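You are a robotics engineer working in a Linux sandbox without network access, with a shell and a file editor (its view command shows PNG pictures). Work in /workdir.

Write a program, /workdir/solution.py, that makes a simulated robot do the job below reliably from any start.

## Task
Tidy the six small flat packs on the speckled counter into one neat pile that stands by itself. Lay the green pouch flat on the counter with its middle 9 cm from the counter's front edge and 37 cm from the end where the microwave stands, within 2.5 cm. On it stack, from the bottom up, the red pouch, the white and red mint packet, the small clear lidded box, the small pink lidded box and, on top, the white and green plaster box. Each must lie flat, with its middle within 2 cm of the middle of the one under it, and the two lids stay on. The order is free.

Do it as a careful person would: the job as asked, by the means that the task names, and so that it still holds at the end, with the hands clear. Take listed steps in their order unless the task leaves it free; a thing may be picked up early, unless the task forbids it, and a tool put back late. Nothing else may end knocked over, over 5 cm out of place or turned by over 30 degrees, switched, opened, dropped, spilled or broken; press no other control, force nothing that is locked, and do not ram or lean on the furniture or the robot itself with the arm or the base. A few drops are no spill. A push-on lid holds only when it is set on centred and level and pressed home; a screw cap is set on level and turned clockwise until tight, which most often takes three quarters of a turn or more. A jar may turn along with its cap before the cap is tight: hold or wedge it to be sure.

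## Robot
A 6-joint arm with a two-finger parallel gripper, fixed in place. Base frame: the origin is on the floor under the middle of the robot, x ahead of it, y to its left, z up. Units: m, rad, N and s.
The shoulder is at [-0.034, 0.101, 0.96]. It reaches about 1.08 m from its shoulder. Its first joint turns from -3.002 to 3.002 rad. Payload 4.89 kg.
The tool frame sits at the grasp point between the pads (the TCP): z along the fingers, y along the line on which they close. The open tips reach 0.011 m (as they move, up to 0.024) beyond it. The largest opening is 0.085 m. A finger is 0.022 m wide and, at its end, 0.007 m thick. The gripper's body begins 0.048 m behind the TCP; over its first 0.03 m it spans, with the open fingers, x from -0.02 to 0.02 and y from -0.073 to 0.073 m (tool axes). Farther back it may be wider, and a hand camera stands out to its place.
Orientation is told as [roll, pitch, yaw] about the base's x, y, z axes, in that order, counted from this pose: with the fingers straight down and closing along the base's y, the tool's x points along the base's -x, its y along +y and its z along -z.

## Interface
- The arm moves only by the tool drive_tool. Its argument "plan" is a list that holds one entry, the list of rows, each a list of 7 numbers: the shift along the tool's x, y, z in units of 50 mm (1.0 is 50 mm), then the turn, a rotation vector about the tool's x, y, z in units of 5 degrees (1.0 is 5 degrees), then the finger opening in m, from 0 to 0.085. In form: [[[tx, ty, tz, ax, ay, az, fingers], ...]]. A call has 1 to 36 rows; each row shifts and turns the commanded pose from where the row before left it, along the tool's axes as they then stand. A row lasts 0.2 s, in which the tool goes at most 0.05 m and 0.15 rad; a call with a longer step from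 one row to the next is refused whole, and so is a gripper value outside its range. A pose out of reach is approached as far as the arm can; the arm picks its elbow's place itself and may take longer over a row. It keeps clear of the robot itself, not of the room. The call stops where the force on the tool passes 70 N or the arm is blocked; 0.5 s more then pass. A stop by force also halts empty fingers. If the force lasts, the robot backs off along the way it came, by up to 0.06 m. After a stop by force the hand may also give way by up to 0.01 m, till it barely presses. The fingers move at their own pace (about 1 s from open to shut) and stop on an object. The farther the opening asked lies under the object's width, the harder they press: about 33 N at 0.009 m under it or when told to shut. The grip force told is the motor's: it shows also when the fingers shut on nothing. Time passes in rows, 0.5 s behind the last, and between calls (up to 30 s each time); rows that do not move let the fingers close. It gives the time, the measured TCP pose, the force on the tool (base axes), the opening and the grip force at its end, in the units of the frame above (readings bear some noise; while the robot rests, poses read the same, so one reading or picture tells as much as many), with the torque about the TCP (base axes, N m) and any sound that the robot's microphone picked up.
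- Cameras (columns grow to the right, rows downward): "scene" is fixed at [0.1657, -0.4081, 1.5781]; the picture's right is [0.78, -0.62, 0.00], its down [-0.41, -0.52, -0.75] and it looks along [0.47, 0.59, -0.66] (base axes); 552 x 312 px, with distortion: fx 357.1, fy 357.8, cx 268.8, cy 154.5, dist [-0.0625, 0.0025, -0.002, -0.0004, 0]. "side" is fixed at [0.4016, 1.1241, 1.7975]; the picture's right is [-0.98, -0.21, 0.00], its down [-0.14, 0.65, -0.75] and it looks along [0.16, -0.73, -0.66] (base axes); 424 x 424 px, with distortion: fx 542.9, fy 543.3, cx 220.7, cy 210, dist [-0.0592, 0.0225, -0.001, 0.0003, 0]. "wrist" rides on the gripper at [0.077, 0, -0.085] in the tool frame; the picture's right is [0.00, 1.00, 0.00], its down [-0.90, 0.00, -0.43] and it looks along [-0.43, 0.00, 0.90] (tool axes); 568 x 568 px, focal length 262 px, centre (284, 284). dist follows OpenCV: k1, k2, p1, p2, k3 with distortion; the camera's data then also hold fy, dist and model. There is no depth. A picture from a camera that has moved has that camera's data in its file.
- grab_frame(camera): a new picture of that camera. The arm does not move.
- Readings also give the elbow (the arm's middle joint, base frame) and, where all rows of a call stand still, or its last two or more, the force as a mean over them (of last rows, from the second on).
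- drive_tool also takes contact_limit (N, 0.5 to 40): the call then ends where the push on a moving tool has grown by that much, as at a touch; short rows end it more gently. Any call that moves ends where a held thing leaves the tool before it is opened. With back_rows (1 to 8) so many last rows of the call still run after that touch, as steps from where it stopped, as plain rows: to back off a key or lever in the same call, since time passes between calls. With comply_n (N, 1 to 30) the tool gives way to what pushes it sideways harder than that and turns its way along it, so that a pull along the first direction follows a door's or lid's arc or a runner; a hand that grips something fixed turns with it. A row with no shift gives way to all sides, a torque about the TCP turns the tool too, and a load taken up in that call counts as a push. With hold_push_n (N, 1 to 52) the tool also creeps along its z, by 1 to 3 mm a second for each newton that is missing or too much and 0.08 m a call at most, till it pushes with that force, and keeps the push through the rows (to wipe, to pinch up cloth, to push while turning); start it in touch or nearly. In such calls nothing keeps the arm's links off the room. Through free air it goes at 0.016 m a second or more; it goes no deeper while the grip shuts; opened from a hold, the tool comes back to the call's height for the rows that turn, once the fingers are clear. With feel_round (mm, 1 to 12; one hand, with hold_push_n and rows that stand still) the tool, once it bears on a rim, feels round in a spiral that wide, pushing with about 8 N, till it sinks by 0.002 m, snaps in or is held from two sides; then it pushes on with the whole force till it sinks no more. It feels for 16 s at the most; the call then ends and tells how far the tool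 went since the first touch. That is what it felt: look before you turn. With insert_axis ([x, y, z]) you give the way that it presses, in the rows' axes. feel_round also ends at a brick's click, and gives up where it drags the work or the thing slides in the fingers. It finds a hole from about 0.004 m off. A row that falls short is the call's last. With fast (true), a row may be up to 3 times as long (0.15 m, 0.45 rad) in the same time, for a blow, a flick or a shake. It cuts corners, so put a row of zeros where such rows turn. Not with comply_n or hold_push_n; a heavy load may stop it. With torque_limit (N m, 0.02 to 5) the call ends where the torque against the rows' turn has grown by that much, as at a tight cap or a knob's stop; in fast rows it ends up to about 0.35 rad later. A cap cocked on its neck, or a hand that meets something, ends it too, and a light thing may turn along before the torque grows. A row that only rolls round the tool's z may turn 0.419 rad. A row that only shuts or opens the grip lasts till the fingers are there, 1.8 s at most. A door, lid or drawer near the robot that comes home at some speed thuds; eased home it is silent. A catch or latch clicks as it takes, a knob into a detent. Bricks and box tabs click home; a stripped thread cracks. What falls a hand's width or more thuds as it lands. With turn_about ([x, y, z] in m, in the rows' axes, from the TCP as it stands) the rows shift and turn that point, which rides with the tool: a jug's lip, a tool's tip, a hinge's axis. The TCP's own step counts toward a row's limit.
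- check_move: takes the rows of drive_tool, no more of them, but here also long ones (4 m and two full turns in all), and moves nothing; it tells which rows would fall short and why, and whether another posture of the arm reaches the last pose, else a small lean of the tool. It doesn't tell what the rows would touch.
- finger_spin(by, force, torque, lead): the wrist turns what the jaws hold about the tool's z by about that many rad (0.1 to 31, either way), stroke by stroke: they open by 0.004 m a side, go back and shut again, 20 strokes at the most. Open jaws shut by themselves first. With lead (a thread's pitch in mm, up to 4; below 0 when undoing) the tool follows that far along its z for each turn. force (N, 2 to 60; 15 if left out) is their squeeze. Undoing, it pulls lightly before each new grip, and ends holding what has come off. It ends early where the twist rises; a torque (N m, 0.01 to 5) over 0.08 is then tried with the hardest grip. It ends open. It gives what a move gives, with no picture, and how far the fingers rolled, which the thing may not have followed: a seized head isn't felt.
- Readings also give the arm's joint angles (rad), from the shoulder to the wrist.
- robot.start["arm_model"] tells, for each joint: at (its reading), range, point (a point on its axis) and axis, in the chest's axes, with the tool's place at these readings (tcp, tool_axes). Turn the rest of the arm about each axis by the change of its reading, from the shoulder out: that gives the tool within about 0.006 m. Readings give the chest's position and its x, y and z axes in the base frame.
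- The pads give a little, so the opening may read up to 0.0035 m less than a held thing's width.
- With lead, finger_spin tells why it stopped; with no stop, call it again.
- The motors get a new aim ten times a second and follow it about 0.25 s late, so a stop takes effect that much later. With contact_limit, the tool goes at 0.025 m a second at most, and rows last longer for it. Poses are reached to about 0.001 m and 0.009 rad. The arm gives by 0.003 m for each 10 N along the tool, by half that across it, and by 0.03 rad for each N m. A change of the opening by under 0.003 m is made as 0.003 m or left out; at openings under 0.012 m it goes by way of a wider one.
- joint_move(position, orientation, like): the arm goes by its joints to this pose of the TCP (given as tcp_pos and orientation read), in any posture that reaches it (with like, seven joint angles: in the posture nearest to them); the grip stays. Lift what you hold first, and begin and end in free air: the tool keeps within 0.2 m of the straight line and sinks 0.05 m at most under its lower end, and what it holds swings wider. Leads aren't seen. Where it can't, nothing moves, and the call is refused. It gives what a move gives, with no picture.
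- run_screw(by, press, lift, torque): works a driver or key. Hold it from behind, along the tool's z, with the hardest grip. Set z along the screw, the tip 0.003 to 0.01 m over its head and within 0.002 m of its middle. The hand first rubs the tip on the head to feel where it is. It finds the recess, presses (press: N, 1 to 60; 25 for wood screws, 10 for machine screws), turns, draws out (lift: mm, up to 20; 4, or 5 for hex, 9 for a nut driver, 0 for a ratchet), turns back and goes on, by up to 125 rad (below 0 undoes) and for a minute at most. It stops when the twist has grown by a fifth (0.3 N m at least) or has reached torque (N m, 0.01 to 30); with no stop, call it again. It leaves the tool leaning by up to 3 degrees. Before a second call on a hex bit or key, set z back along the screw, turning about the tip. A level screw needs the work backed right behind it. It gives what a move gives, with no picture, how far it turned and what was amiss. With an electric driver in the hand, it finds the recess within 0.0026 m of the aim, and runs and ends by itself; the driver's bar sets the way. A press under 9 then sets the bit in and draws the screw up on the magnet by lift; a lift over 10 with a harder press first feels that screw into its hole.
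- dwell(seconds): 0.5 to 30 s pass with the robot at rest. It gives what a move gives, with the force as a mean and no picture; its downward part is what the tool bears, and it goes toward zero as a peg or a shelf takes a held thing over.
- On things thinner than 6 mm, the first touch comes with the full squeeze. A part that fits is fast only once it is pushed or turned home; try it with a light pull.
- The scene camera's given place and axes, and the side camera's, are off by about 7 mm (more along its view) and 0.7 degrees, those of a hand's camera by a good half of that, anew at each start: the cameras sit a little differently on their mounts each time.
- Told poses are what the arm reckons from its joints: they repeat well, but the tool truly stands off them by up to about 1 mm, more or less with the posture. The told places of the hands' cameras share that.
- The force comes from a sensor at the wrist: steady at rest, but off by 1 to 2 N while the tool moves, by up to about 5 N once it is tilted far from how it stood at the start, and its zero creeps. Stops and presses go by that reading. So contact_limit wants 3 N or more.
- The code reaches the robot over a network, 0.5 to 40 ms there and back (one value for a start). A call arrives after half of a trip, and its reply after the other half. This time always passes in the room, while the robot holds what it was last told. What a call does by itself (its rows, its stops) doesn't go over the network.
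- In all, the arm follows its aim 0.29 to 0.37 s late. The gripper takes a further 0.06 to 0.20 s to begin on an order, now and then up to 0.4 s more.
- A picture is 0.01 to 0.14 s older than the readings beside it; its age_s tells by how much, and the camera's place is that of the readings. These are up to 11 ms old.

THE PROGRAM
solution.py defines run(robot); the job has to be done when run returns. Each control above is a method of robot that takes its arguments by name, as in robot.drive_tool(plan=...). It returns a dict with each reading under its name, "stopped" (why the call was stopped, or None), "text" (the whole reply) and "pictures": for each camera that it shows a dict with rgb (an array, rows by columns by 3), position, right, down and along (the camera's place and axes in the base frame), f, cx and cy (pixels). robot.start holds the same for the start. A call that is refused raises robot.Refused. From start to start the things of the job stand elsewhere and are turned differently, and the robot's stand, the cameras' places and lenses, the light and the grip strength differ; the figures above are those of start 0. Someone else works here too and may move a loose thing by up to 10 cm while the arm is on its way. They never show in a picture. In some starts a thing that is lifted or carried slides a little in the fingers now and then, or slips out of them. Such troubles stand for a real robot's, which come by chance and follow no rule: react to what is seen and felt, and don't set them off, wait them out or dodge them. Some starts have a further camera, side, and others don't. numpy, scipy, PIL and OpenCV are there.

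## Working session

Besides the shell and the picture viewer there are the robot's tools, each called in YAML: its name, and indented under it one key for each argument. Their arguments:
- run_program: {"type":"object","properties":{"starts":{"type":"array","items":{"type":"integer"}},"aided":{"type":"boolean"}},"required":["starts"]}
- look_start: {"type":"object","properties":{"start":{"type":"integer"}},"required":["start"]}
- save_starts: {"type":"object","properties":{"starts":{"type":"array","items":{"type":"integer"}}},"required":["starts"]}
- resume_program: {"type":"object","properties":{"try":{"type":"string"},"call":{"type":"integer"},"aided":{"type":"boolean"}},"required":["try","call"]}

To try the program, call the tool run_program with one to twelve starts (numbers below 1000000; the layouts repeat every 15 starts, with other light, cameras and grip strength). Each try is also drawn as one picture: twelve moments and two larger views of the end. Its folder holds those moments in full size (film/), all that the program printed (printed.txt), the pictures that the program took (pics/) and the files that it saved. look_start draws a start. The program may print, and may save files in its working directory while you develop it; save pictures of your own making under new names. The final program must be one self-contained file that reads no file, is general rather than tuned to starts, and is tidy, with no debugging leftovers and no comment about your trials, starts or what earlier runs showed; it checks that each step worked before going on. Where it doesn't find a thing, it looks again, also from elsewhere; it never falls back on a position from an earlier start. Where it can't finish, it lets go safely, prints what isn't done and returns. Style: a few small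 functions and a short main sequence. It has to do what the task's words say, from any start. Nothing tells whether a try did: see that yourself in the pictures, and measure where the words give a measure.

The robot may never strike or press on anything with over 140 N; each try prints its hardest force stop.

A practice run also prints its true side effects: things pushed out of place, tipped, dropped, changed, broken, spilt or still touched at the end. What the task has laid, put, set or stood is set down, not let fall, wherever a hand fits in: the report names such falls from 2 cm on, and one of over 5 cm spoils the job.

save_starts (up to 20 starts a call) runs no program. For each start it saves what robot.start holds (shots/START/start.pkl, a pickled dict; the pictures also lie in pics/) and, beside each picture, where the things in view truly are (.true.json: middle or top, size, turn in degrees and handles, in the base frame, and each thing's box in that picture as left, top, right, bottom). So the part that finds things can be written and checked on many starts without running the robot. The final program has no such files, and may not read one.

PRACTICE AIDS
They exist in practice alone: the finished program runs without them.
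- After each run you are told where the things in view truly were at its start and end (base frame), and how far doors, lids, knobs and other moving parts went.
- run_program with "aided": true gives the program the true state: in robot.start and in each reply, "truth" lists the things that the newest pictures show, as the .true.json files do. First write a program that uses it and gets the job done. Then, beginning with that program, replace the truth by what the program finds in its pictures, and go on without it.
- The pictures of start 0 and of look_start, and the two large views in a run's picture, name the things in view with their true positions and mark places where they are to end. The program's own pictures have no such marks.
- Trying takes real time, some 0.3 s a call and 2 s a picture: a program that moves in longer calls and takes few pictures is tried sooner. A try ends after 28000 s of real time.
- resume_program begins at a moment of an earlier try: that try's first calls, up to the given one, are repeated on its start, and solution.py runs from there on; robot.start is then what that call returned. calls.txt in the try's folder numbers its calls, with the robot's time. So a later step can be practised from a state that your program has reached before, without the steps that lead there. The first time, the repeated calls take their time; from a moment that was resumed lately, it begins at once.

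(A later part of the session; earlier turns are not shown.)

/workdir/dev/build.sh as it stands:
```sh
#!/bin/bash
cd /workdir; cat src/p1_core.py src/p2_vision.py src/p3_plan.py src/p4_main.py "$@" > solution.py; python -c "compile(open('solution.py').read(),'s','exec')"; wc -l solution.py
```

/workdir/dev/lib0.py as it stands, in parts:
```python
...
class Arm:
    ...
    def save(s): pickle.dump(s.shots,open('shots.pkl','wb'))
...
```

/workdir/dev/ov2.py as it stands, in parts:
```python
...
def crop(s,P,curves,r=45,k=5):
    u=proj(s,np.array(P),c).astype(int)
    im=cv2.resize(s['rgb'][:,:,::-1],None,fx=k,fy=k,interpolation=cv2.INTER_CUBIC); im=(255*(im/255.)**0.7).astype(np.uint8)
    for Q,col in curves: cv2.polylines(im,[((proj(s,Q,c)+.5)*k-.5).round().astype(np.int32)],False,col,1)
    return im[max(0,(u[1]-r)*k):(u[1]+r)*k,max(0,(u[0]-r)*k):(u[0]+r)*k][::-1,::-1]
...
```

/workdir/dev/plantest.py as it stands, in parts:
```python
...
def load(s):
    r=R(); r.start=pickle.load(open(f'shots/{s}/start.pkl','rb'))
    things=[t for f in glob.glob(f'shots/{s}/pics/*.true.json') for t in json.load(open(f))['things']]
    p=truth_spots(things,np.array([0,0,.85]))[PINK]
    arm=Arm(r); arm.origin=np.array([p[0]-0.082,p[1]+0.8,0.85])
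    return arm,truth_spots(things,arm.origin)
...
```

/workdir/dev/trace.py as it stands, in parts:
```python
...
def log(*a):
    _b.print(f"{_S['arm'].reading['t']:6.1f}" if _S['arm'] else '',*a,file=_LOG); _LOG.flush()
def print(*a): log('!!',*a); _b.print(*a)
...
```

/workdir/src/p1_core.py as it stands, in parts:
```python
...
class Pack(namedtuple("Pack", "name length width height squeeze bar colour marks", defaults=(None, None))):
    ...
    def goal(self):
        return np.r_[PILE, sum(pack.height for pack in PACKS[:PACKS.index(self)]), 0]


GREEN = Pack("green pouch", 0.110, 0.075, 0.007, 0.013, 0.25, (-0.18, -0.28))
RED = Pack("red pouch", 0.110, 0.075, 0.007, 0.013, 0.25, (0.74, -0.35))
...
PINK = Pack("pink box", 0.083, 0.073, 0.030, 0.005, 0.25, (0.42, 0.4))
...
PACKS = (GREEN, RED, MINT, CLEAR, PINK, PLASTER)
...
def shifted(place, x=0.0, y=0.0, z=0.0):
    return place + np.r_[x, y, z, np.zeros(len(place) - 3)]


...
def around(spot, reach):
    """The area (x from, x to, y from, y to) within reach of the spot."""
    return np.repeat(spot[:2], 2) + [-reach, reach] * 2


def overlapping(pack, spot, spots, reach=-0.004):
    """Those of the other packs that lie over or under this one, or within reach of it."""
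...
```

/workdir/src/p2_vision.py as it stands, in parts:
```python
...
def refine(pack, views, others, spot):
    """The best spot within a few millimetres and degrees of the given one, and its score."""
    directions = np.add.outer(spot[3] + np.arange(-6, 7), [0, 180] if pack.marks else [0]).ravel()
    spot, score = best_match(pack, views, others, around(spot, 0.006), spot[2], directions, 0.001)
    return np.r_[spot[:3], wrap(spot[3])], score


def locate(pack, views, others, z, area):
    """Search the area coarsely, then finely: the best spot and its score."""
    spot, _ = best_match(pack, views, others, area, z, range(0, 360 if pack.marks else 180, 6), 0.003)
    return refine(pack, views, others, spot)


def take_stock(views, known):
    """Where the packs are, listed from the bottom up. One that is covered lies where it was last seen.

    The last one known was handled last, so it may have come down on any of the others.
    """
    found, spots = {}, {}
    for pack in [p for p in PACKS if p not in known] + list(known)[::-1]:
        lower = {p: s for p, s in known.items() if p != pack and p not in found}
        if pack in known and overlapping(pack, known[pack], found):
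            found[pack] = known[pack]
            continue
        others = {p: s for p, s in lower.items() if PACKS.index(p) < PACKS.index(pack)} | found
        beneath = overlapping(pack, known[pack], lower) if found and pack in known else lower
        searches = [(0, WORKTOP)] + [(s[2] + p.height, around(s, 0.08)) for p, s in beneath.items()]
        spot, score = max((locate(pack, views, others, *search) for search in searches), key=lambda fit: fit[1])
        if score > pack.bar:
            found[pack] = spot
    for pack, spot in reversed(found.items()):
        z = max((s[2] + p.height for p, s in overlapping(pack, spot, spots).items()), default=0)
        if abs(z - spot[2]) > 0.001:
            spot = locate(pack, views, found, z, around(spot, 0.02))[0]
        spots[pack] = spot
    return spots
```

```bash
cd /workdir && python - <<'E'
p='src/p2_vision.py'; s=open(p).read()
old='''def take_stock(views, known):
    """Where the packs are, listed from the bottom up. One that is covered lies where it was last seen.

    The last one known was handled last, so it may have come down on any of the others.
    """
    found, spots = {}, {}
    for pack in [p for p in PACKS if p not in known] + list(known)[::-1]:
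        lower = {p: s for p, s in known.items() if p != pack and p not in found}
        if pack in known and overlapping(pack, known[pack], found):
            found[pack] = known[pack]
            continue
'''
new='''def under_cover(pack, views, covers, spot):
    """Where a covered pack lies: at its last spot, unless a coloured rim shows that it was shifted."""
    if len(covers) > 1 or pack.marks or not pack.colour:
        return spot
    elsewhere, score = locate(pack, views, covers, spot[2], around(spot, 0.04))
    return elsewhere if score > refine(pack, views, covers, spot)[1] + 0.07 else spot


def take_stock(views, known):
    """Where the packs are, listed from the bottom up.

    The last one known was handled last, so it may have come down on any of the others.
    """
    found, spots = {}, {}
    for pack in [p for p in PACKS if p not in known] + list(known)[::-1]:
        covers = pack in known and overlapping(pack, known[pack], found)
        if covers:
            found[pack] = under_cover(pack, views, covers, known[pack])
            continue
        lower = {p: s for p, s in known.items() if p != pack and p not in found}
'''
assert old in s
open(p,'w').write(s.replace(old,new))
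E
cat > dev/knock.py <<'E'

# test: a pack is set down off centre once, but is believed to be centred; the next goes on without a look
_move=move_pack; _K={}
_KEYS={(0.3767,0.4303,1.0648):(PINK,(0,0.02)),(0.4509,0.1295,1.1641):(RED,(0,-0.018)),(0.5546,-0.0817,1.1473):(PINK,(-0.014,-0.014)),(0.5512,0.089,1.1343):(GREEN,(0.0,0.02))}
_survey=survey
def survey(arm,known,rounds):
    s=_survey(arm,known,rounds)
    if _K.get('lie'):
        p=_K['lie']; s[p]=p.goal
    return s
def move_pack(arm,pack,goal,spots):
    here=arm.robot.start['tcp_pos']; who,d=_KEYS[min(_KEYS,key=lambda k:np.linalg.norm(np.subtract(k,here)))]
    if pack==who and 'done' not in _K:
        _move(arm,pack,shifted(goal,*d),spots)
        if np.allclose(spots[pack],shifted(goal,*d)): _K['done']=1; _K['lie']=pack; log('MISPLACED',pack.name,d)
        return
    _move(arm,pack,goal,spots)
    if np.allclose(spots[pack],goal): _K.pop('lie',None)
E
dev/build.sh dev/trace.py dev/knock.py; for r in runs/033_*; do echo $r; grep -m1 -o 'tcp_pos[^]]*]' -r $r --include=*.txt | head -1; head -3 $r/log.txt | cut -c1-150; done
```

```text
1030 solution.py
runs/033_start238
 offsets {'green pouch': array([0.   , 0.017]), 'mint packet': array([ 0.   , -0.017]), 'pink box': array([-0.017,  0.   ])}
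   4.3 edges True [-25.2  -0.3  -1.8] 0.0
   8.0 edges True [-10.2   1.4  -1.8] 0.0
runs/033_start246
 offsets {'red pouch': array([0.   , 0.017]), 'clear box': array([ 0.   , -0.017])}
   4.2 edges False [ -11.8 -519.2    7. ] -0.28
   7.8 edges False [   0.2 -519.7    7. ] -0.28
runs/033_start251
 offsets {'green pouch': array([ 0.   , -0.017]), 'mint packet': array([-0.017,  0.   ]), 'pink box': array([0.0085, 0.0148])}
   4.2 edges False [  -3.5 -631.9    5.8] 0.13
   7.4 edges False [   4.5 -632.8    5.8] 0.13
runs/033_start258
 offsets {'red pouch': array([ 0.   , -0.017]), 'clear box': array([-0.017,  0.   ])}
   4.7 edges False [   1.  -510.6   -2.8] -0.25
   7.9 edges False [   5.  -510.4   -2.8] -0.25
runs/033_start261
 offsets {'green pouch': array([-0.017,  0.   ]), 'mint packet': array([0.0085, 0.0148]), 'pink box': array([-0.0119, -0.0119])}
   4.4 edges False [  -0.6 -615.7    8.8] -0.6
   7.5 edges False [   2.4 -616.1    8.8] -0.6
runs/033_start272
 offsets {'red pouch': array([-0.017,  0.   ]), 'clear box': array([0.0085, 0.0148])}
   4.6 edges True [-15.9  -3.8  10.1] 0.21
   8.5 edges True [-0.9 -4.  10.1] 0.21
```

run_program:
  starts: [238,246,251,258]
  aided: true

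```text
start 238: the program ran to its end; ended at 713 s after 454 calls; force stops 0; side effects: none; picture: runs/034_start238/film.png
truly, at the start (base frame, m): kelp pouch middle [0.697, 0.475, 0.853], turned 180.0 degrees; kitchen counter top [0.688, -0.65, 0.85], turned -90.0 degrees; chilli pouch middle [0.679, 0.342, 0.853], turned 180.0 degrees; mint packet middle [0.636, 0.018, 0.854], turned 90.0 degrees; food box middle [0.67, -0.12, 0.864], turned 180.0 degrees; food box middle [0.67, -0.25, 0.861], turned 180.0 degrees; food box lid middle [0.67, -0.12, 0.882], turned 180.0 degrees; plaster box middle [0.829, -0.021, 0.859], turned 180.0 degrees; food box lid middle [0.67, -0.25, 0.876], turned 180.0 degrees; microwave door middle [0.796, 0.336, 1.001], turned to 0.0 degrees (shut 0.0, open 100.0)
truly, at the end (base frame, m): kelp pouch middle [0.679, 0.179, 0.853], turned -90.0 degrees; kitchen counter top [0.688, -0.65, 0.85], turned -90.0 degrees; chilli pouch middle [0.679, 0.179, 0.86], turned -90.0 degrees; mint packet middle [0.678, 0.179, 0.868], turned 91.0 degrees; food box middle [0.677, 0.178, 0.886], turned -180.0 degrees; food box middle [0.681, 0.179, 0.919], turned -180.0 degrees; food box lid middle [0.677, 0.178, 0.904], turned -180.0 degrees; plaster box middle [0.681, 0.179, 0.947], turned 90.0 degrees; food box lid middle [0.681, 0.179, 0.934], turned -180.0 degrees; microwave time dial middle [0.771, 0.091, 1.007], turned to -0.0 degrees (shut 0.0, open 330.0); microwave stop button middle [0.78, 0.113, 0.899], slid to -0.0 (shut 0.0, open 0.002); microwave door middle [0.796, 0.336, 1.001], turned to 0.0 degrees (shut 0.0, open 100.0); microwave start button middle [0.78, 0.069, 0.899], slid to -0.0 (shut 0.0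, open 0.002); counter second drawer middle [0.795, 0.1, 0.724], slid to 0.0 (shut 0.0, open 0.37); microwave turntable middle [0.977, 0.327, 0.898], turned to 0.0 degrees (shut 0.0, open 90.0); air fryer temperature dial middle [0.866, -0.145, 1.08], turned to 0.0 degrees (shut 0.0, open 270.0)
truly, parts that move: microwave door turns from 0 (shut) to 100 (open) degrees: 0 at the start, 0 to 0 on the way, 0 at the end; microwave time dial turns from 0 (shut) to 330 (open) degrees: -0 at the start, -0 to -0 on the way, -0 at the end; microwave stop button slides from 0 (shut) to 2 (open) mm: -0 at the start, -0 to -0 on the way, -0 at the end; microwave turntable turns from 0 (shut) to 90 (open) degrees: 0 at the start, 0 to 0 on the way, 0 at the end; counter first drawer slides from 0 (shut) to 370 (open) mm: 0 at the start, 0 to 0 on the way, 0 at the end; microwave start button slides from 0 (shut) to 2 (open) mm: -0 at the start, -0 to -0 on the way, -0 at the end; kimchi fridge dial turns from 0 (shut) to 90 (open) degrees: 0 at the start, 0 to 0 on the way, 0 at the end; counter second drawer slides from 0 (shut) to 370 (open) mm: 0 at the start, 0 to 0 on the way, 0 at the end
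Looking again: a move ended early (stopped in row 7: the held thing left the tool; the commanded pose is now the measured one)
The pile is complete.

start 246: the program ran to its end; ended at 656 s after 428 calls; force stops 0; side effects: none; picture: runs/034_start246/film.png
truly, at the start (base frame, m): kelp pouch middle [0.634, 0.545, 0.853], turned -180.0 degrees; kitchen counter top [0.638, -0.6, 0.85], turned -90.0 degrees; chilli pouch middle [0.647, 0.361, 0.853], turned -180.0 degrees; mint packet middle [0.622, 0.122, 0.854], turned 90.0 degrees; food box middle [0.62, -0.07, 0.864], turned -180.0 degrees; food box middle [0.62, -0.2, 0.861], turned -180.0 degrees; food box lid middle [0.62, -0.07, 0.882], turned -180.0 degrees; plaster box middle [0.779, -0.116, 0.859], turned 62.0 degrees; food box lid middle [0.62, -0.2, 0.876], turned -180.0 degrees; microwave time dial middle [0.721, 0.142, 1.007], turned to -0.0 degrees (shut 0.0, open 330.0); microwave start button middle [0.73, 0.12, 0.899], slid to -0.0 (shut 0.0, open 0.002); microwave stop button middle [0.73, 0.164, 0.899], slid to -0.0 (shut 0.0, open 0.002); microwave door middle [0.746, 0.386, 1.001], turned to 0.0 degrees (shut 0.0, open 100.0); air fryer temperature dial middle [0.816, -0.095, 1.08], turned to 0.0 degrees (shut 0.0, open 270.0)
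truly, at the end (base frame, m): kelp pouch middle [0.63, 0.23, 0.853], turned -90.0 degrees; kitchen counter top [0.638, -0.6, 0.85], turned -90.0 degrees; chilli pouch middle [0.63, 0.23, 0.86], turned -90.0 degrees; mint packet middle [0.629, 0.23, 0.868], turned 90.0 degrees; food box middle [0.629, 0.231, 0.886], turned 180.0 degrees; food box middle [0.628, 0.231, 0.919], turned 180.0 degrees; food box lid middle [0.629, 0.231, 0.904], turned 180.0 degrees; plaster box middle [0.63, 0.23, 0.947], turned 89.0 degrees; food box lid middle [0.628, 0.231, 0.934], turned 180.0 degrees; microwave time dial middle [0.721, 0.142, 1.007], turned to -0.0 degrees (shut 0.0, open 330.0); microwave stop button middle [0.73, 0.164, 0.899], slid to -0.0 (shut 0.0, open 0.002); microwave door middle [0.746, 0.386, 1.001], turned to 0.0 degrees (shut 0.0, open 100.0); microwave start button middle [0.73, 0.12, 0.899], slid to -0.0 (shut 0.0, open 0.002); counter second drawer middle [0.745, 0.15, 0.724], slid to 0.0 (shut 0.0, open 0.37); microwave turntable middle [0.926, 0.378, 0.898], turned to 0.0 degrees (shut 0.0, open 90.0); air fryer temperature dial middle [0.816, -0.095, 1.08], turned to 0.0 degrees (shut 0.0, open 270.0)
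truly, parts that move: microwave time dial turns from 0 (shut) to 330 (open) degrees: -0 at the start, -0 to -0 on the way, -0 at the end; microwave start button slides from 0 (shut) to 2 (open) mm: -0 at the start, -0 to -0 on the way, -0 at the end; microwave stop button slides from 0 (shut) to 2 (open) mm: -0 at the start, -0 to -0 on the way, -0 at the end; microwave door turns from 0 (shut) to 100 (open) degrees: 0 at the start, 0 to 0 on the way, 0 at the end; air fryer temperature dial turns from 0 (shut) to 270 (open) degrees: 0 at the start, 0 to 0 on the way, 0 at the end; air fryer timer dial turns from 0 (shut) to 270 (open) degrees: 0 at the start, 0 to 0 on the way, 0 at the end; air fryer basket slides from 0 (shut) to 195 (open) mm: 0 at the start, 0 to 0 on the way, 0 at the end; microwave turntable turns from 0 (shut) to 90 (open) degrees: 0 at the start, 0 to 0 on the way, 0 at the end
The pile is complete.

start 251: the program ran to its end; ended at 707 s after 447 calls; force stops 0; side effects: none; picture: runs/034_start251/film.png
truly, at the start (base frame, m): kelp pouch middle [0.662, 0.553, 0.853], turned -180.0 degrees; kitchen counter top [0.688, -0.6, 0.85], turned -90.0 degrees; chilli pouch middle [0.646, 0.417, 0.853], turned -180.0 degrees; mint packet middle [0.645, 0.099, 0.854], turned 90.0 degrees; food box middle [0.67, -0.07, 0.864], turned -180.0 degrees; food box middle [0.67, -0.2, 0.861], turned -180.0 degrees; food box lid middle [0.67, -0.07, 0.882], turned -180.0 degrees; plaster box middle [0.805, 0.024, 0.859], turned -74.0 degrees; food box lid middle [0.67, -0.2, 0.876], turned -180.0 degrees; air fryer temperature dial middle [0.866, -0.095, 1.08], turned to 0.0 degrees (shut 0.0, open 270.0); air fryer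 timer dial middle [0.866, -0.185, 1.08], turned to 0.0 degrees (shut 0.0, open 270.0); microwave time dial middle [0.771, 0.142, 1.007], turned to -0.0 degrees (shut 0.0, open 330.0); toaster cancel button middle [0.653, -0.355, 0.888], slid to -0.0 (shut 0.0, open 0.002); microwave start button middle [0.78, 0.12, 0.899], slid to -0.0 (shut 0.0, open 0.002); toaster lever middle [0.759, -0.385, 0.976], slid to -0.0 (shut 0.0, open 0.076); microwave stop button middle [0.78, 0.164, 0.899], slid to -0.0 (shut 0.0, open 0.002)
truly, at the end (base frame, m): kelp pouch middle [0.679, 0.232, 0.853], turned -90.0 degrees; kitchen counter top [0.688, -0.6, 0.85], turned -90.0 degrees; chilli pouch middle [0.681, 0.231, 0.86], turned -90.0 degrees; mint packet middle [0.679, 0.232, 0.868], turned 89.0 degrees; food box middle [0.677, 0.232, 0.886], turned -179.0 degrees; food box middle [0.679, 0.232, 0.919], turned -180.0 degrees; food box lid middle [0.677, 0.232, 0.904], turned -179.0 degrees; plaster box middle [0.679, 0.231, 0.947], turned -90.0 degrees; food box lid middle [0.679, 0.232, 0.934], turned -180.0 degrees; microwave time dial middle [0.771, 0.142, 1.007], turned to -0.0 degrees (shut 0.0, open 330.0); microwave stop button middle [0.78, 0.164, 0.899], slid to -0.0 (shut 0.0, open 0.002); microwave door middle [0.796, 0.386, 1.001], turned to 0.0 degrees (shut 0.0, open 100.0); microwave start button middle [0.78, 0.12, 0.899], slid to -0.0 (shut 0.0, open 0.002); counter second drawer middle [0.795, 0.15, 0.724], slid to 0.0 (shut 0.0, open 0.37); microwave turntable middle [0.976, 0.378, 0.898], turned to 0.0 degrees (shut 0.0, open 90.0); air fryer temperature dial middle [0.866, -0.095, 1.08], turned to 0.0 degrees (shut 0.0, open 270.0)
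truly, parts that move: air fryer temperature dial turns from 0 (shut) to 270 (open) degrees: 0 at the start, 0 to 0 on the way, 0 at the end; air fryer timer dial turns from 0 (shut) to 270 (open) degrees: 0 at the start, 0 to 0 on the way, 0 at the end; microwave time dial turns from 0 (shut) to 330 (open) degrees: -0 at the start, -0 to -0 on the way, -0 at the end; toaster cancel button slides from 0 (shut) to 2 (open) mm: -0 at the start, -0 to -0 on the way, -0 at the end; microwave start button slides from 0 (shut) to 2 (open) mm: -0 at the start, -0 to -0 on the way, -0 at the end; toaster lever slides from 0 (shut) to 76 (open) mm: -0 at the start, -0 to -0 on the way, -0 at the end; microwave stop button slides from 0 (shut) to 2 (open) mm: -0 at the start, -0 to -0 on the way, -0 at the end; air fryer basket slides from 0 (shut) to 195 (open) mm: 0 at the start, 0 to 0 on the way, 0 at the end
Looking again: the green pouch slipped out of the fingers
The pile is complete.

start 258: the program ran to its end; ended at 749 s after 461 calls; force stops 0; side effects: none; picture: runs/034_start258/film.png
truly, at the start (base frame, m): kelp pouch middle [0.659, 0.459, 0.853], turned -180.0 degrees; kitchen counter top [0.638, -0.65, 0.85], turned -90.0 degrees; chilli pouch middle [0.636, 0.323, 0.853], turned -180.0 degrees; mint packet middle [0.597, -0.025, 0.854], turned 90.0 degrees; food box middle [0.62, -0.12, 0.864], turned -180.0 degrees; food box middle [0.62, -0.25, 0.861], turned -180.0 degrees; food box lid middle [0.62, -0.12, 0.882], turned -180.0 degrees; plaster box middle [0.742, -0.1, 0.859], turned 35.0 degrees; food box lid middle [0.62, -0.25, 0.876], turned -180.0 degrees; microwave time dial middle [0.721, 0.092, 1.007], turned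 to -0.0 degrees (shut 0.0, open 330.0); microwave start button middle [0.73, 0.07, 0.899], slid to -0.0 (shut 0.0, open 0.002); microwave stop button middle [0.73, 0.114, 0.899], slid to -0.0 (shut 0.0, open 0.002); microwave door middle [0.746, 0.336, 1.001], turned to 0.0 degrees (shut 0.0, open 100.0); air fryer temperature dial middle [0.816, -0.145, 1.08], turned to 0.0 degrees (shut 0.0, open 270.0); air fryer timer dial middle [0.816, -0.235, 1.08], turned to 0.0 degrees (shut 0.0, open 270.0)
truly, at the end (base frame, m): kelp pouch middle [0.629, 0.182, 0.853], turned -90.0 degrees; chilli pouch middle [0.628, 0.184, 0.86], turned -90.0 degrees; mint packet middle [0.63, 0.184, 0.868], turned 89.0 degrees; food box middle [0.628, 0.181, 0.886], turned -179.0 degrees; food box middle [0.628, 0.181, 0.919], turned 180.0 degrees; food box lid middle [0.628, 0.181, 0.904], turned -179.0 degrees; plaster box middle [0.63, 0.182, 0.947], turned 89.0 degrees; food box lid middle [0.628, 0.181, 0.934], turned 180.0 degrees; microwave time dial middle [0.721, 0.092, 1.007], turned to -0.0 degrees (shut 0.0, open 330.0); microwave stop button middle [0.73, 0.114, 0.899], slid to -0.0 (shut 0.0, open 0.002); microwave door middle [0.746, 0.336, 1.001], turned to 0.0 degrees (shut 0.0, open 100.0); microwave start button middle [0.73, 0.07, 0.899], slid to -0.0 (shut 0.0, open 0.002); counter second drawer middle [0.745, 0.1, 0.724], slid to 0.0 (shut 0.0, open 0.37); microwave turntable middle [0.926, 0.328, 0.898], turned to 0.0 degrees (shut 0.0, open 90.0); air fryer temperature dial middle [0.816, -0.145, 1.08], turned to 0.0 degrees (shut 0.0, open 270.0); counter first drawer middle [0.745, 0.4, 0.724], slid to 0.0 (shut 0.0, open 0.37)
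truly, parts that move: microwave time dial turns from 0 (shut) to 330 (open) degrees: -0 at the start, -0 to -0 on the way, -0 at the end; microwave start button slides from 0 (shut) to 2 (open) mm: -0 at the start, -0 to -0 on the way, -0 at the end; microwave stop button slides from 0 (shut) to 2 (open) mm: -0 at the start, -0 to -0 on the way, -0 at the end; microwave door turns from 0 (shut) to 100 (open) degrees: 0 at the start, 0 to 0 on the way, 0 at the end; air fryer temperature dial turns from 0 (shut) to 270 (open) degrees: 0 at the start, 0 to 0 on the way, 0 at the end; air fryer timer dial turns from 0 (shut) to 270 (open) degrees: 0 at the start, 0 to 0 on the way, 0 at the end; air fryer basket slides from 0 (shut) to 195 (open) mm: 0 at the start, 0 to 0 on the way, 0 at the end; microwave turntable turns from 0 (shut) to 90 (open) degrees: 0 at the start, 0 to 0 on the way, 0 at the end
The pile is complete.
```

```bash
cd /workdir && for r in runs/034_*; do echo == $r; awk '/MISPLACED/{f=1} f' $r/log.txt | grep -v 'gripped\|closer\|set down' | head -24 | cut -c1-170; done
```

```text
== runs/034_start238
 406.6 MISPLACED pink box (0, 0.02)
 424.0 stock 4 
          pink box     [ 0.089 -0.351  0.058  0.   ] [0.56, -0.22, 0.52, 0.54, 0.53, 0.98] err 1 -0 -0 0
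 424.0 plan plaster box Slide [ 0.2248 -0.5838  0.092  40.     10.    ] 0.039999999999999994 [-0.06  0.    0.    0.    0.  ]
 437.2 plan plaster box Slide [ 0.2248 -0.5838  0.092  40.     10.    ] 0.039999999999999994 [-0.06  0.    0.    0.    0.  ]
 453.9 slid True
 467.8 stock 4 
          pink box     [ 0.089 -0.351  0.058  0.   ] [0.56, 0.52, 0.53, 0.53, 0.98] err 1 -0 -0 0 
          plaster box  [  0.181  -0.571   0.    -89.   ] [0.83, 0.0, 0.0, 0.0, 0.0, -0.19] err -0 -0 -0 1
 467.8 plan plaster box Carry [ 0.1811 -0.5774  0.0806 91.      5.    ] 0.08 0.06
 486.4 plan plaster box Carry [ 0.1811 -0.5774  0.0806 91.      5.    ] 0.08 0.06
 536.4 stock 4 
          pink box     [ 0.083 -0.349  0.058  0.   ] [0.33, 0.12] err -5 2 -0 0 BAD 
          plaster box  [ 0.092 -0.371  0.088 -1.   ] [0.0, 0.0, 0.0, 0.0, 0.4, 0.94] err -0 -0 -0 0
 536.4 plan plaster box Carry [ 0.0856 -0.3709  0.1686 -1.      5.    ] 0.08 0.06
 545.3 plan plaster box Carry [ 0.0856 -0.3709  0.1686 -1.      5.    ] 0.08 0.06
 596.3 stock 4 
          pink box     [ 0.089 -0.351  0.058  0.   ] [0.55, 0.52, 0.53, 0.53, 0.98] err 1 -0 -0 0
 596.3 plan pink box Carry [ 0.0829 -0.351   0.1469  0.      5.    ] 0.085 0.073
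 608.2 plan pink box Carry [ 0.0809 -0.351   0.1469  0.      5.    ] 0.085 0.073
 655.7 stock 4 
          pink box     [ 0.093 -0.371  0.058  0.   ] [0.38, 0.32, 0.33, 0.36, 0.98, -0.11] err 1 -0 -0 0
 655.7 plan plaster box Carry [ 0.0736 -0.5221  0.0806  1.      5.    ] 0.08 0.06
 665.6 plan plaster box Carry [ 0.0726 -0.5221  0.0806  1.      5.    ] 0.08 0.06
== runs/034_start246
 167.8 MISPLACED red pouch (0, -0.018)
 184.7 stock 4 
          green pouch  [ 0.09  -0.369  0.     0.   ] [0.17, 0.17] err -1 -0 0 -0 
          red pouch    [ 0.091 -0.388  0.007  0.   ] [0.23, -0.38, -0.23, -0.22, 0.88, 0.89] err -1 -0 0 1
 184.7 plan mint packet Carry [ 0.0776 -0.4779  0.0806 -1.      5.    ] 0.08 0.06
 201.7 plan mint packet Carry [ 0.0766 -0.4781  0.0806  1.      5.    ] 0.08 0.06
 245.8 stock 4 
          red pouch    [ 0.091 -0.39   0.007  0.   ] [0.26, 0.07] err -1 -2 0 1 
          mint packet  [ 0.09  -0.37   0.014  1.   ] [0.26, -0.34, -0.11, -0.09, 0.23, 1.05] err 0 -1 -0 1
 245.8 plan mint packet Carry [ 0.0836 -0.3701  0.0946  1.      5.    ] 0.08 0.06
 264.1 plan mint packet Carry [ 0.0836 -0.3692  0.0946  2.      5.    ] 0.08 0.06
 305.1 stock 4 
          green pouch  [ 0.09  -0.369  0.     0.   ] [0.16, 0.16] err -1 -0 0 -0 
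          red pouch    [ 0.091 -0.388  0.007  0.   ] [0.23, 0.89] err -1 -0 0 1
 305.1 plan red pouch Carry [ 0.0849 -0.388   0.0833  0.      5.    ] 0.085 0.075
 325.2 plan red pouch Carry [ 0.0849 -0.388   0.0833  0.      5.    ] 0.085 0.075
 367.6 stock 4 
          green pouch  [ 0.09  -0.369  0.     0.   ] [0.0, 0.0] err -1 -0 0 -0 
          red pouch    [ 0.09  -0.369  0.007  0.   ] [0.03, -0.38, -0.23, -0.16, 0.92, 0.03] err -1 1 0 -0
 367.6 plan mint packet Carry [ 0.0736 -0.5188  0.0806 -2.      5.    ] 0.08 0.06
 382.9 plan mint packet Carry [ 0.0746 -0.5188  0.0806 -2.      5.    ] 0.08 0.06
 426.6 stock 4 
          red pouch    [ 0.09  -0.369  0.007  0.   ] [0.11, 0.11] err -1 1 0 -0 
          mint packet  [ 0.09  -0.371  0.014  1.   ] [0.0, -0.34, -0.1, -0.09, -0.0, 1.02] err 0 -1 -0 1
== runs/034_start251
 467.9 MISPLACED pink box (-0.014, -0.014)
 482.3 stock 4 
          pink box     [ 0.077 -0.384  0.058  0.   ] [0.44, -0.21, 0.39, 0.38, 0.34, 0.98] err 0 1 -0 0
 482.3 plan plaster box Carry [ 0.1896 -0.5851  0.0819 17.     15.    ] 0.072 0.06
 495.4 plan plaster box Carry [ 0.1837 -0.5859  0.0826 17.     25.    ] 0.08 0.06
 541.6 stock 4 
          pink box     [ 0.073 -0.386  0.058  0.   ] [0.4, 0.12] err -4 -2 -0 0 
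          plaster box  [ 0.09  -0.371  0.088 -1.   ] [0.25, 0.26, 0.27, 0.27, 0.02, 0.77] err 0 -0 0 -1
 541.6 plan plaster box Carry [ 0.0836 -0.3709  0.1686 -1.      5.    ] 0.08 0.06
 550.3 plan plaster box Carry [ 0.0846 -0.3699  0.1686 -1.      5.    ] 0.08 0.06
 599.2 stock 4 
          pink box     [ 0.077 -0.383  0.058  0.   ] [0.42, 0.37, 0.36, 0.32, 0.99] err 0 -0 -0 0
 599.2 plan pink box Carry [ 0.0709 -0.383   0.1469  0.      5.    ] 0.085 0.073
 611.1 plan pink box Carry [ 0.0709 -0.383   0.1469  0.      5.    ] 0.085 0.073
 654.5 stock 4 
          pink box     [ 0.092 -0.37   0.058  0.   ] [0.37, 0.3, 0.33, 0.34, 0.97, -0.11] err 3 -0 -0 0
 654.5 plan plaster box Carry [ 0.0726 -0.5211  0.0806  1.      5.    ] 0.08 0.06
 664.2 plan plaster box Carry [ 0.0726 -0.5211  0.0806  1.      5.    ] 0.08 0.06
 686.4    stopped stopped in row 11: the force on the tool changed by as much as was ask [ 0.0887 -0.3701  0.1169 -0.      5.    ] [0.4, 0.2, 1.8]
 706.8 stock 4 
          pink box     [ 0.092 -0.37   0.058  0.   ] [0.11, 0.09] err 2 -0 -0 0 
          plaster box  [ 0.091 -0.371  0.088  1.   ] [0.25, 0.26, 0.26, 0.27, 0.0, 0.79] err 1 -0 0 1
 706.8 !! The pile is complete.
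== runs/034_start258
 153.7 MISPLACED green pouch (0.0, 0.02)
 172.0 stock 4
 172.0 plan red pouch Carry [  0.095   -0.2219   0.0763 -90.       5.    ] 0.085 0.075
 191.8 plan red pouch Carry [  0.097   -0.2209   0.0763 -90.       5.    ] 0.085 0.075
 241.5 stock 4 
          green pouch  [ 0.091 -0.348  0.     0.   ] [0.19, 0.01] err -2 3 0 0 
          red pouch    [ 0.091 -0.369  0.007  1.   ] [0.13, -0.39, -0.23, 0.09, 0.13, 0.94] err -1 2 0 1
 241.5 plan red pouch Carry [ 0.0849 -0.3691  0.0833  1.      5.    ] 0.085 0.075
 260.7 plan red pouch Carry [ 0.0849 -0.37    0.0833  0.      5.    ] 0.085 0.075
 306.0 stock 4
 306.0 plan green pouch Carry [ 0.0859 -0.349   0.0763  0.      5.    ] 0.085 0.075
 325.6 plan green pouch Carry [ 0.0859 -0.349   0.0763  0.      5.    ] 0.085 0.075
 371.3 stock 4
 371.3 plan red pouch Carry [ 0.0749 -0.219   0.0763  0.      5.    ] 0.085 0.075
 387.5 plan red pouch Carry [ 0.0749 -0.219   0.0763  0.      5.    ] 0.085 0.075
 437.2 stock 4 
          green pouch  [ 0.089 -0.369  0.     0.   ] [-0.0, -0.0] err -1 2 0 0 
          red pouch    [ 0.089 -0.369  0.007  1.   ] [0.13, -0.39, -0.23, 0.09, 0.13, 0.94] err -1 2 0 1
 437.2 plan mint packet Slide [ 0.0472 -0.576   0.082   0.     10.    ] 0.039999999999999994 [0.   0.03 0.   0.   0.  ]
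 453.8 plan mint packet Slide [ 0.0462 -0.576   0.082   0.     10.    ] 0.039999999999999994 [0.   0.03 0.   0.   0.  ]
 468.6 slid True
 483.0 stock 4 
          green pouch  [ 0.089 -0.369  0.     0.   ] [-0.0, -0.0] err -1 2 0 0 
          red pouch    [ 0.089 -0.369  0.007  1.   ] [0.04, 0.94] err -1 2 0 1 
```

View /workdir/runs/034_start238/film.png

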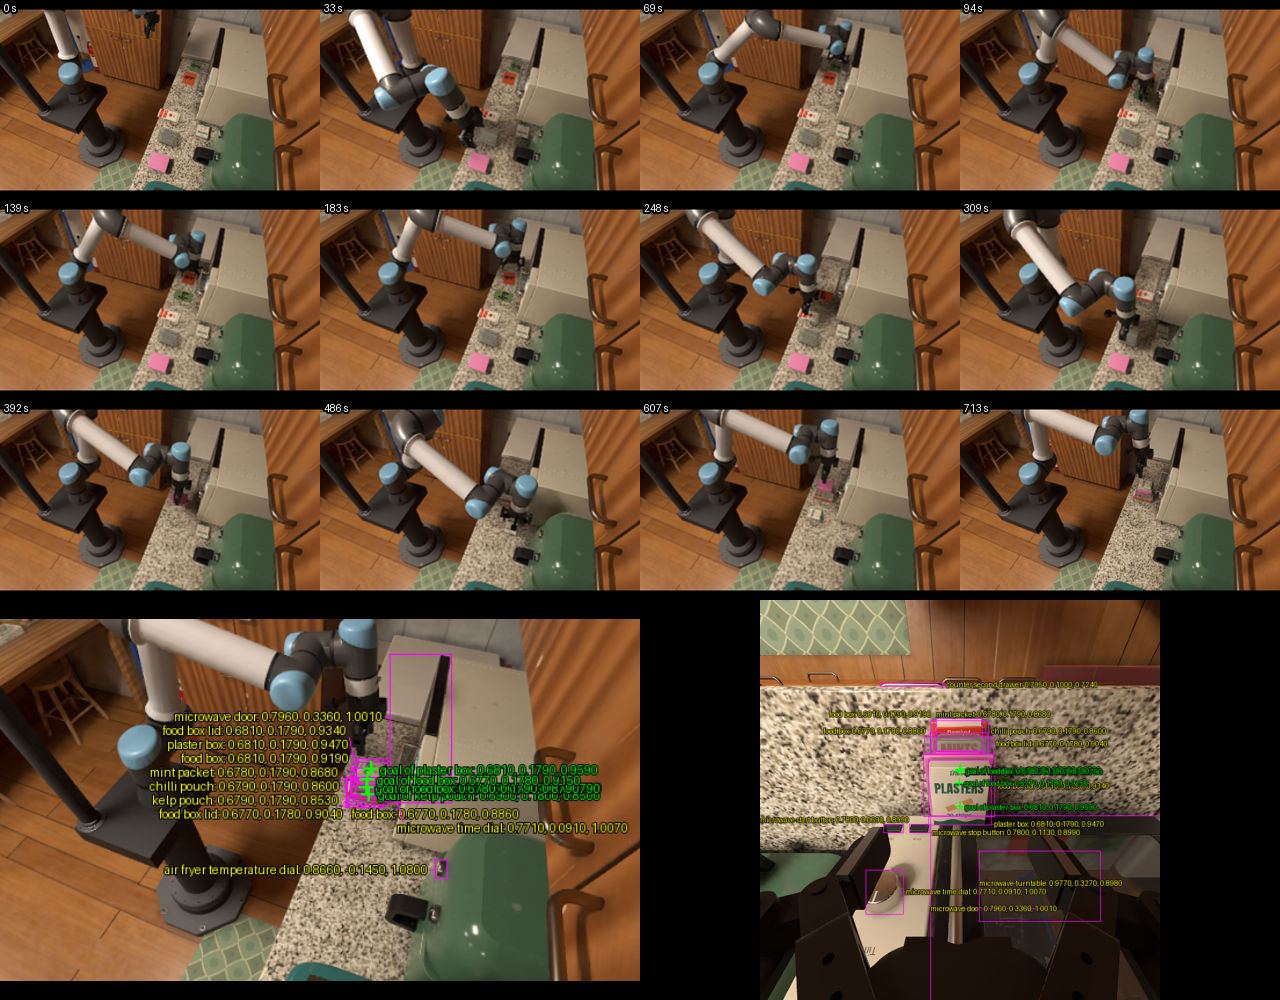

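```bash
cd /workdir && ls runs/034_start238 runs/034_start238/film; grep -rho '"name": "goal[^}]*}' shots/*/ start0 2>/dev/null | head -5; python - <<'E'
from PIL import Image
im=Image.open('runs/034_start238/film.png'); im.crop((340,755,640,815)).resize((1500,300),Image.LANCZOS).save('v/goal.png')
E
python - <<'E'
import json,glob
for f in sorted(glob.glob('/workdir/shots/*/pics/*.true.json')+glob.glob('/workdir/shots/*/*.true.json'))[:3]:
    d=json.load(open(f)); print(f, [k for k in d] if isinstance(d,dict) else len(d))
    for t in (d['things'] if isinstance(d,dict) else d):
        if 'counter' in t['name'] or 'goal' in str(t): print(t)
E
```

```text
runs/034_start238:
calls.txt
film
film.png
log.txt
pics
printed.txt
shots.pkl
solution.py

runs/034_start238/film:
00_0s.png
01_33s.png
02_69s.png
03_94s.png
04_139s.png
05_183s.png
06_248s.png
07_309s.png
08_392s.png
09_486s.png
10_607s.png
11_713s.png
/workdir/shots/0/pics/000_scene.true.json ['time_s', 'things']
/workdir/shots/0/pics/000_side.true.json ['time_s', 'things']
/workdir/shots/0/pics/000_wrist.true.json ['time_s', 'things']
```

View /workdir/v/goal.png

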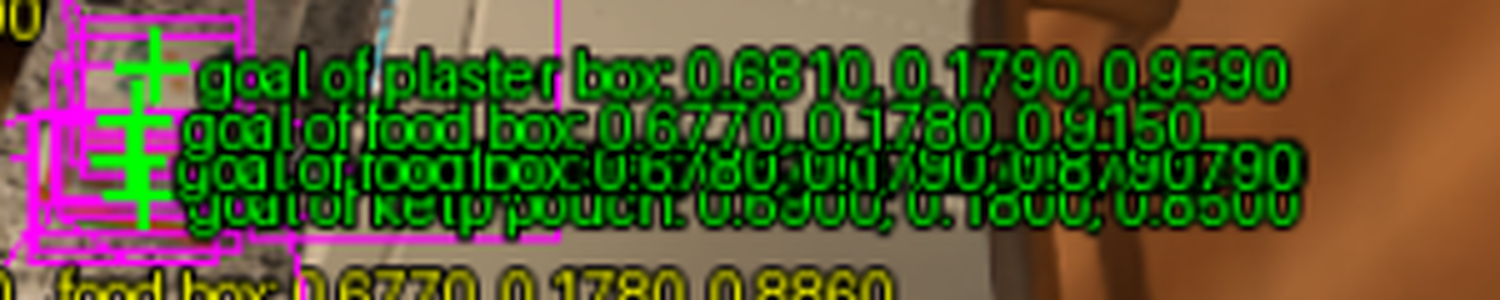

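```bash
cd /workdir && python - <<'E'
import json,glob
for f in sorted(glob.glob('/workdir/start0/pics/*.json')):
    print(f); print(open(f).read()[:300].replace('\n',' '))
seen=set()
for f in sorted(glob.glob('/workdir/shots/*/pics/*.true.json')):
    d=json.load(open(f))
    for t in d['things']:
        if ('counter' in t['name'] or 'goal' in str(t)) and t['name'] not in seen: seen.add(t['name']); print(f,t)
E
```

```text
/workdir/start0/pics/000_scene.json
{"position": [0.1657, -0.4081, 1.5781], "right": [0.7828, -0.6223, 0.0], "down": [-0.4107, -0.5166, -0.7513], "along": [0.4675, 0.5881, -0.6599], "f": 357.1, "cx": 268.8, "cy": 154.5, "fy": 357.8, "dist": [-0.0625, 0.0025, -0.002, -0.0004, 0], "model": "radial", "age_s": 0.031}
/workdir/start0/pics/000_side.json
{"position": [0.4016, 1.1241, 1.7975], "right": [-0.9772, -0.2124, 0.0], "down": [-0.1403, 0.6454, -0.7509], "along": [0.1595, -0.7337, -0.6605], "f": 542.9, "cx": 220.7, "cy": 210.0, "fy": 543.3, "dist": [-0.0592, 0.0225, -0.001, 0.0003, 0], "model": "radial", "age_s": 0.033}
/workdir/start0/pics/000_wrist.json
{"position": [0.2899, 0.4655, 1.1976], "right": [-0.0004, 1.0, -0.0001], "down": [0.9019, 0.0004, 0.4319], "along": [0.4319, 0.0, -0.9019], "f": 262.5, "cx": 284.0, "cy": 284.0, "age_s": 0.033}
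/workdir/shots/10/pics/000_scene.true.json {'name': 'counter second drawer', 'centre': [0.595, 0.35, 0.724], 'handles': [[0.393, 0.35, 0.755]], 'moves': 'slides', 'axis': [-1.0, 0.0, 0.0], 'now': 0.0, 'shut_open': [0.0, 0.37], 'box': [228, 239, 342, 289]}
/workdir/shots/12/pics/000_scene.true.json {'name': 'kitchen counter', 'top': [0.688, -0.6, 0.85], 'size': [2.3, 0.18], 'yaw': -90.0}
/workdir/shots/208/pics/000_scene.true.json {'name': 'counter first drawer', 'centre': [0.795, 0.4, 0.724], 'handles': [[0.593, 0.4, 0.755]], 'moves': 'slides', 'axis': [-1.0, 0.0, 0.0], 'now': 0.0, 'shut_open': [0.0, 0.37], 'box': [211, 139, 242, 201]}
/workdir/shots/235/pics/000_scene.true.json {'name': 'counter third drawer', 'centre': [0.595, 0.05, 0.724], 'handles': [[0.393, 0.05, 0.755]], 'moves': 'slides', 'axis': [-1.0, 0.0, 0.0], 'now': 0.0, 'shut_open': [0.0, 0.37], 'box': [318, 161, 386, 208]}
```

View /workdir/start0/pics/000_side.png

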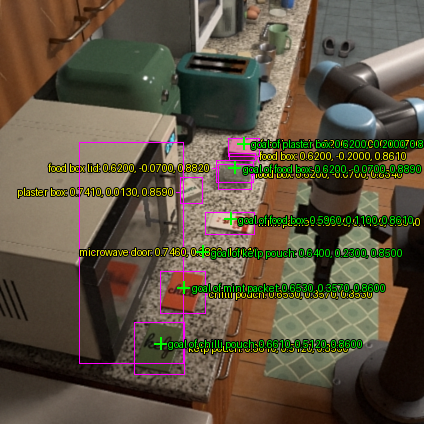

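```bash
cd /workdir && dev/build.sh dev/trace.py
```

```text
1012 solution.py
```

run_program:
  starts: [402,404]
  aided: true

```text
start 402: the program ran to its end; ended at 535 s after 337 calls; force stops 0; side effects: none; picture: runs/035_start402/film.png
truly, at the start (base frame, m): kelp pouch middle [0.75, 0.553, 0.853], turned 180.0 degrees; kitchen counter top [0.688, -0.6, 0.85], turned -90.0 degrees; chilli pouch middle [0.716, 0.397, 0.853], turned 180.0 degrees; mint packet middle [0.628, 0.127, 0.854], turned 90.0 degrees; food box middle [0.67, -0.07, 0.864], turned 180.0 degrees; food box middle [0.67, -0.2, 0.861], turned 180.0 degrees; food box lid middle [0.67, -0.07, 0.882], turned 180.0 degrees; plaster box middle [0.8, -0.014, 0.859], turned 143.0 degrees; food box lid middle [0.67, -0.2, 0.876], turned 180.0 degrees
truly, at the end (base frame, m): kelp pouch middle [0.68, 0.231, 0.853], turned -90.0 degrees; kitchen counter top [0.688, -0.6, 0.85], turned -90.0 degrees; chilli pouch middle [0.681, 0.232, 0.86], turned -90.0 degrees; mint packet middle [0.678, 0.233, 0.868], turned 91.0 degrees; food box middle [0.679, 0.231, 0.886], turned 179.0 degrees; food box middle [0.678, 0.231, 0.919], turned -180.0 degrees; food box lid middle [0.679, 0.231, 0.904], turned 179.0 degrees; plaster box middle [0.678, 0.23, 0.947], turned 89.0 degrees; food box lid middle [0.678, 0.231, 0.934], turned -180.0 degrees; microwave time dial middle [0.771, 0.141, 1.007], turned to -0.0 degrees (shut 0.0, open 330.0); microwave stop button middle [0.78, 0.163, 0.899], slid to -0.0 (shut 0.0, open 0.002); microwave door middle [0.796, 0.386, 1.001], turned to 0.0 degrees (shut 0.0, open 100.0); microwave start button middle [0.78, 0.119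, 0.899], slid to -0.0 (shut 0.0, open 0.002); counter second drawer middle [0.795, 0.15, 0.724], slid to 0.0 (shut 0.0, open 0.37); microwave turntable middle [0.977, 0.377, 0.898], turned to 0.0 degrees (shut 0.0, open 90.0); air fryer temperature dial middle [0.866, -0.095, 1.08], turned to 0.0 degrees (shut 0.0, open 270.0)
truly, parts that move: microwave door turns from 0 (shut) to 100 (open) degrees: 0 at the start, 0 to 0 on the way, 0 at the end; microwave time dial turns from 0 (shut) to 330 (open) degrees: -0 at the start, -0 to -0 on the way, -0 at the end; microwave stop button slides from 0 (shut) to 2 (open) mm: -0 at the start, -0 to -0 on the way, -0 at the end; microwave turntable turns from 0 (shut) to 90 (open) degrees: 0 at the start, 0 to 0 on the way, 0 at the end; counter first drawer slides from 0 (shut) to 370 (open) mm: 0 at the start, 0 to 0 on the way, 0 at the end; microwave start button slides from 0 (shut) to 2 (open) mm: -0 at the start, -0 to -0 on the way, -0 at the end; kimchi fridge dial turns from 0 (shut) to 90 (open) degrees: 0 at the start, 0 to 0 on the way, 0 at the end; counter second drawer slides from 0 (shut) to 370 (open) mm: 0 at the start, 0 to 0 on the way, 0 at the end
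The pile is complete.

start 404: the program ran to its end; ended at 558 s after 368 calls; force stops 0; side effects: none; picture: runs/035_start404/film.png
truly, at the start (base frame, m): kelp pouch middle [0.695, 0.477, 0.853], turned 180.0 degrees; kitchen counter top [0.688, -0.65, 0.85], turned -90.0 degrees; chilli pouch middle [0.73, 0.303, 0.853], turned 180.0 degrees; mint packet middle [0.635, 0.062, 0.854], turned 90.0 degrees; food box middle [0.67, -0.12, 0.864], turned 180.0 degrees; food box middle [0.67, -0.25, 0.861], turned 180.0 degrees; food box lid middle [0.67, -0.12, 0.882], turned 180.0 degrees; plaster box middle [0.795, -0.243, 0.859], turned -123.0 degrees; food box lid middle [0.67, -0.25, 0.876], turned 180.0 degrees
truly, at the end (base frame, m): kelp pouch middle [0.68, 0.179, 0.853], turned -90.0 degrees; kitchen counter top [0.688, -0.65, 0.85], turned -90.0 degrees; chilli pouch middle [0.68, 0.174, 0.86], turned -90.0 degrees; mint packet middle [0.679, 0.179, 0.868], turned 91.0 degrees; food box middle [0.678, 0.179, 0.886], turned -179.0 degrees; food box middle [0.678, 0.18, 0.919], turned -180.0 degrees; food box lid middle [0.678, 0.179, 0.904], turned -179.0 degrees; plaster box middle [0.679, 0.179, 0.947], turned -91.0 degrees; food box lid middle [0.678, 0.18, 0.934], turned -180.0 degrees; microwave time dial middle [0.771, 0.091, 1.007], turned to -0.0 degrees (shut 0.0, open 330.0); microwave stop button middle [0.78, 0.113, 0.899], slid to -0.0 (shut 0.0, open 0.002); microwave door middle [0.796, 0.336, 1.001], turned to 0.0 degrees (shut 0.0, open 100.0); microwave start button middle [0.78, 0.069, 0.899], slid to -0.0 (shut 0.0, open 0.002); counter second drawer middle [0.795, 0.1, 0.724], slid to 0.0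 (shut 0.0, open 0.37); microwave turntable middle [0.977, 0.327, 0.898], turned to 0.0 degrees (shut 0.0, open 90.0); air fryer temperature dial middle [0.866, -0.145, 1.08], turned to 0.0 degrees (shut 0.0, open 270.0)
truly, parts that move: microwave door turns from 0 (shut) to 100 (open) degrees: 0 at the start, 0 to 0 on the way, 0 at the end; microwave time dial turns from 0 (shut) to 330 (open) degrees: -0 at the start, -0 to -0 on the way, -0 at the end; microwave stop button slides from 0 (shut) to 2 (open) mm: -0 at the start, -0 to -0 on the way, -0 at the end; microwave start button slides from 0 (shut) to 2 (open) mm: -0 at the start, -0 to -0 on the way, -0 at the end; microwave turntable turns from 0 (shut) to 90 (open) degrees: 0 at the start, 0 to 0 on the way, 0 at the end; counter first drawer slides from 0 (shut) to 370 (open) mm: 0 at the start, 0 to 0 on the way, 0 at the end; kimchi fridge dial turns from 0 (shut) to 90 (open) degrees: 0 at the start, 0 to 0 on the way, 0 at the end; counter second drawer slides from 0 (shut) to 370 (open) mm: 0 at the start, 0 to 0 on the way, 0 at the end
The pile is complete.
```

```bash
cd /workdir && grep -h 'set down\|stopped\|!!\|BAD' runs/035_start402/log.txt | cut -c1-170; echo; grep -h 'set down\|stopped\|!!\|BAD' runs/035_start404/log.txt | cut -c1-170; dev/build.sh; cp solution.py dev/good4.py; python -m pyflakes solution.py 2>&1 | head; awk 'length>112' solution.py | wc -l; grep -n 'open(\|pickle\|truth\|trial\|start [0-9]' solution.py
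```

```text
 146.9 set down True [ 0.1  0.5 -0.3] [-1.4, -0.6, 4.4] 0.0647
 260.3 set down True [-0.5 -0.4 -0.6] [-0.4, -0.1, 2.2] 0.0647
 322.8 set down True [ 0.3  0.4 -2.2] [-0.5, -0.3, 3.9] 0.0605
 387.3 set down True [ 0.6  0.  -1.4] [-0.7, -0.3, 4.5] 0.0781
 450.3 set down True [ 0.9  0.3 -1. ] [-0.4, -0.4, 2.2] 0.0728
 514.7 set down True [ 0.2 -0.4 -1. ] [-0.4, -0.9, 3.8] 0.0596
 535.1 !! The pile is complete.

  88.2 set down True [-0.3 -0.4  0.1] [-0.4, 0.2, 4.5] 0.0655
 199.2 set down True [ 0.3  0.4 -0.7] [-0.8, -0.2, 4.6] 0.0655
 253.8    stopped stopped in row 6: the force on the tool changed by as much as was aske [ 0.0893 -0.3696  0.0412 -0.      5.    ] [0.6, 0.0, 2.8]
 253.8 set down True [0.5 0.4 5.7] [0.6, 0.0, 2.8] 0.0583
          red pouch    [ 0.092 -0.369  0.007  1.   ] [0.12, 0.12] err 1 5 1 1 BAD 
 313.4 set down True [ 0.2  0.1 -1.8] [-0.1, -0.2, 3.6] 0.0601
          red pouch    [ 0.092 -0.369  0.007  1.   ] [0.12, 0.11] err 1 6 1 1 BAD 
 375.4 set down True [-0.2 -0.1 -2. ] [0.0, 0.2, 3.0] 0.0781
          red pouch    [ 0.092 -0.369  0.007  1.   ] None err 1 6 1 1 BAD 
 435.6 set down True [-0.3  0.5 -1.8] [-0.5, -0.5, 4.8] 0.0727
          red pouch    [ 0.092 -0.369  0.007  1.   ] None err 1 5 1 1 BAD 
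          red pouch    [ 0.092 -0.369  0.007  1.   ] None err 1 5 1 1 BAD 
 540.8 set down True [ 0.4 -0.3 -0.1] [0.1, 0.3, 2.7] 0.0598
          red pouch    [ 0.092 -0.369  0.007  1.   ] None err 1 6 1 1 BAD 
 557.8 !! The pile is complete.
941 solution.py
python3.13: No module named pyflakes
0
```

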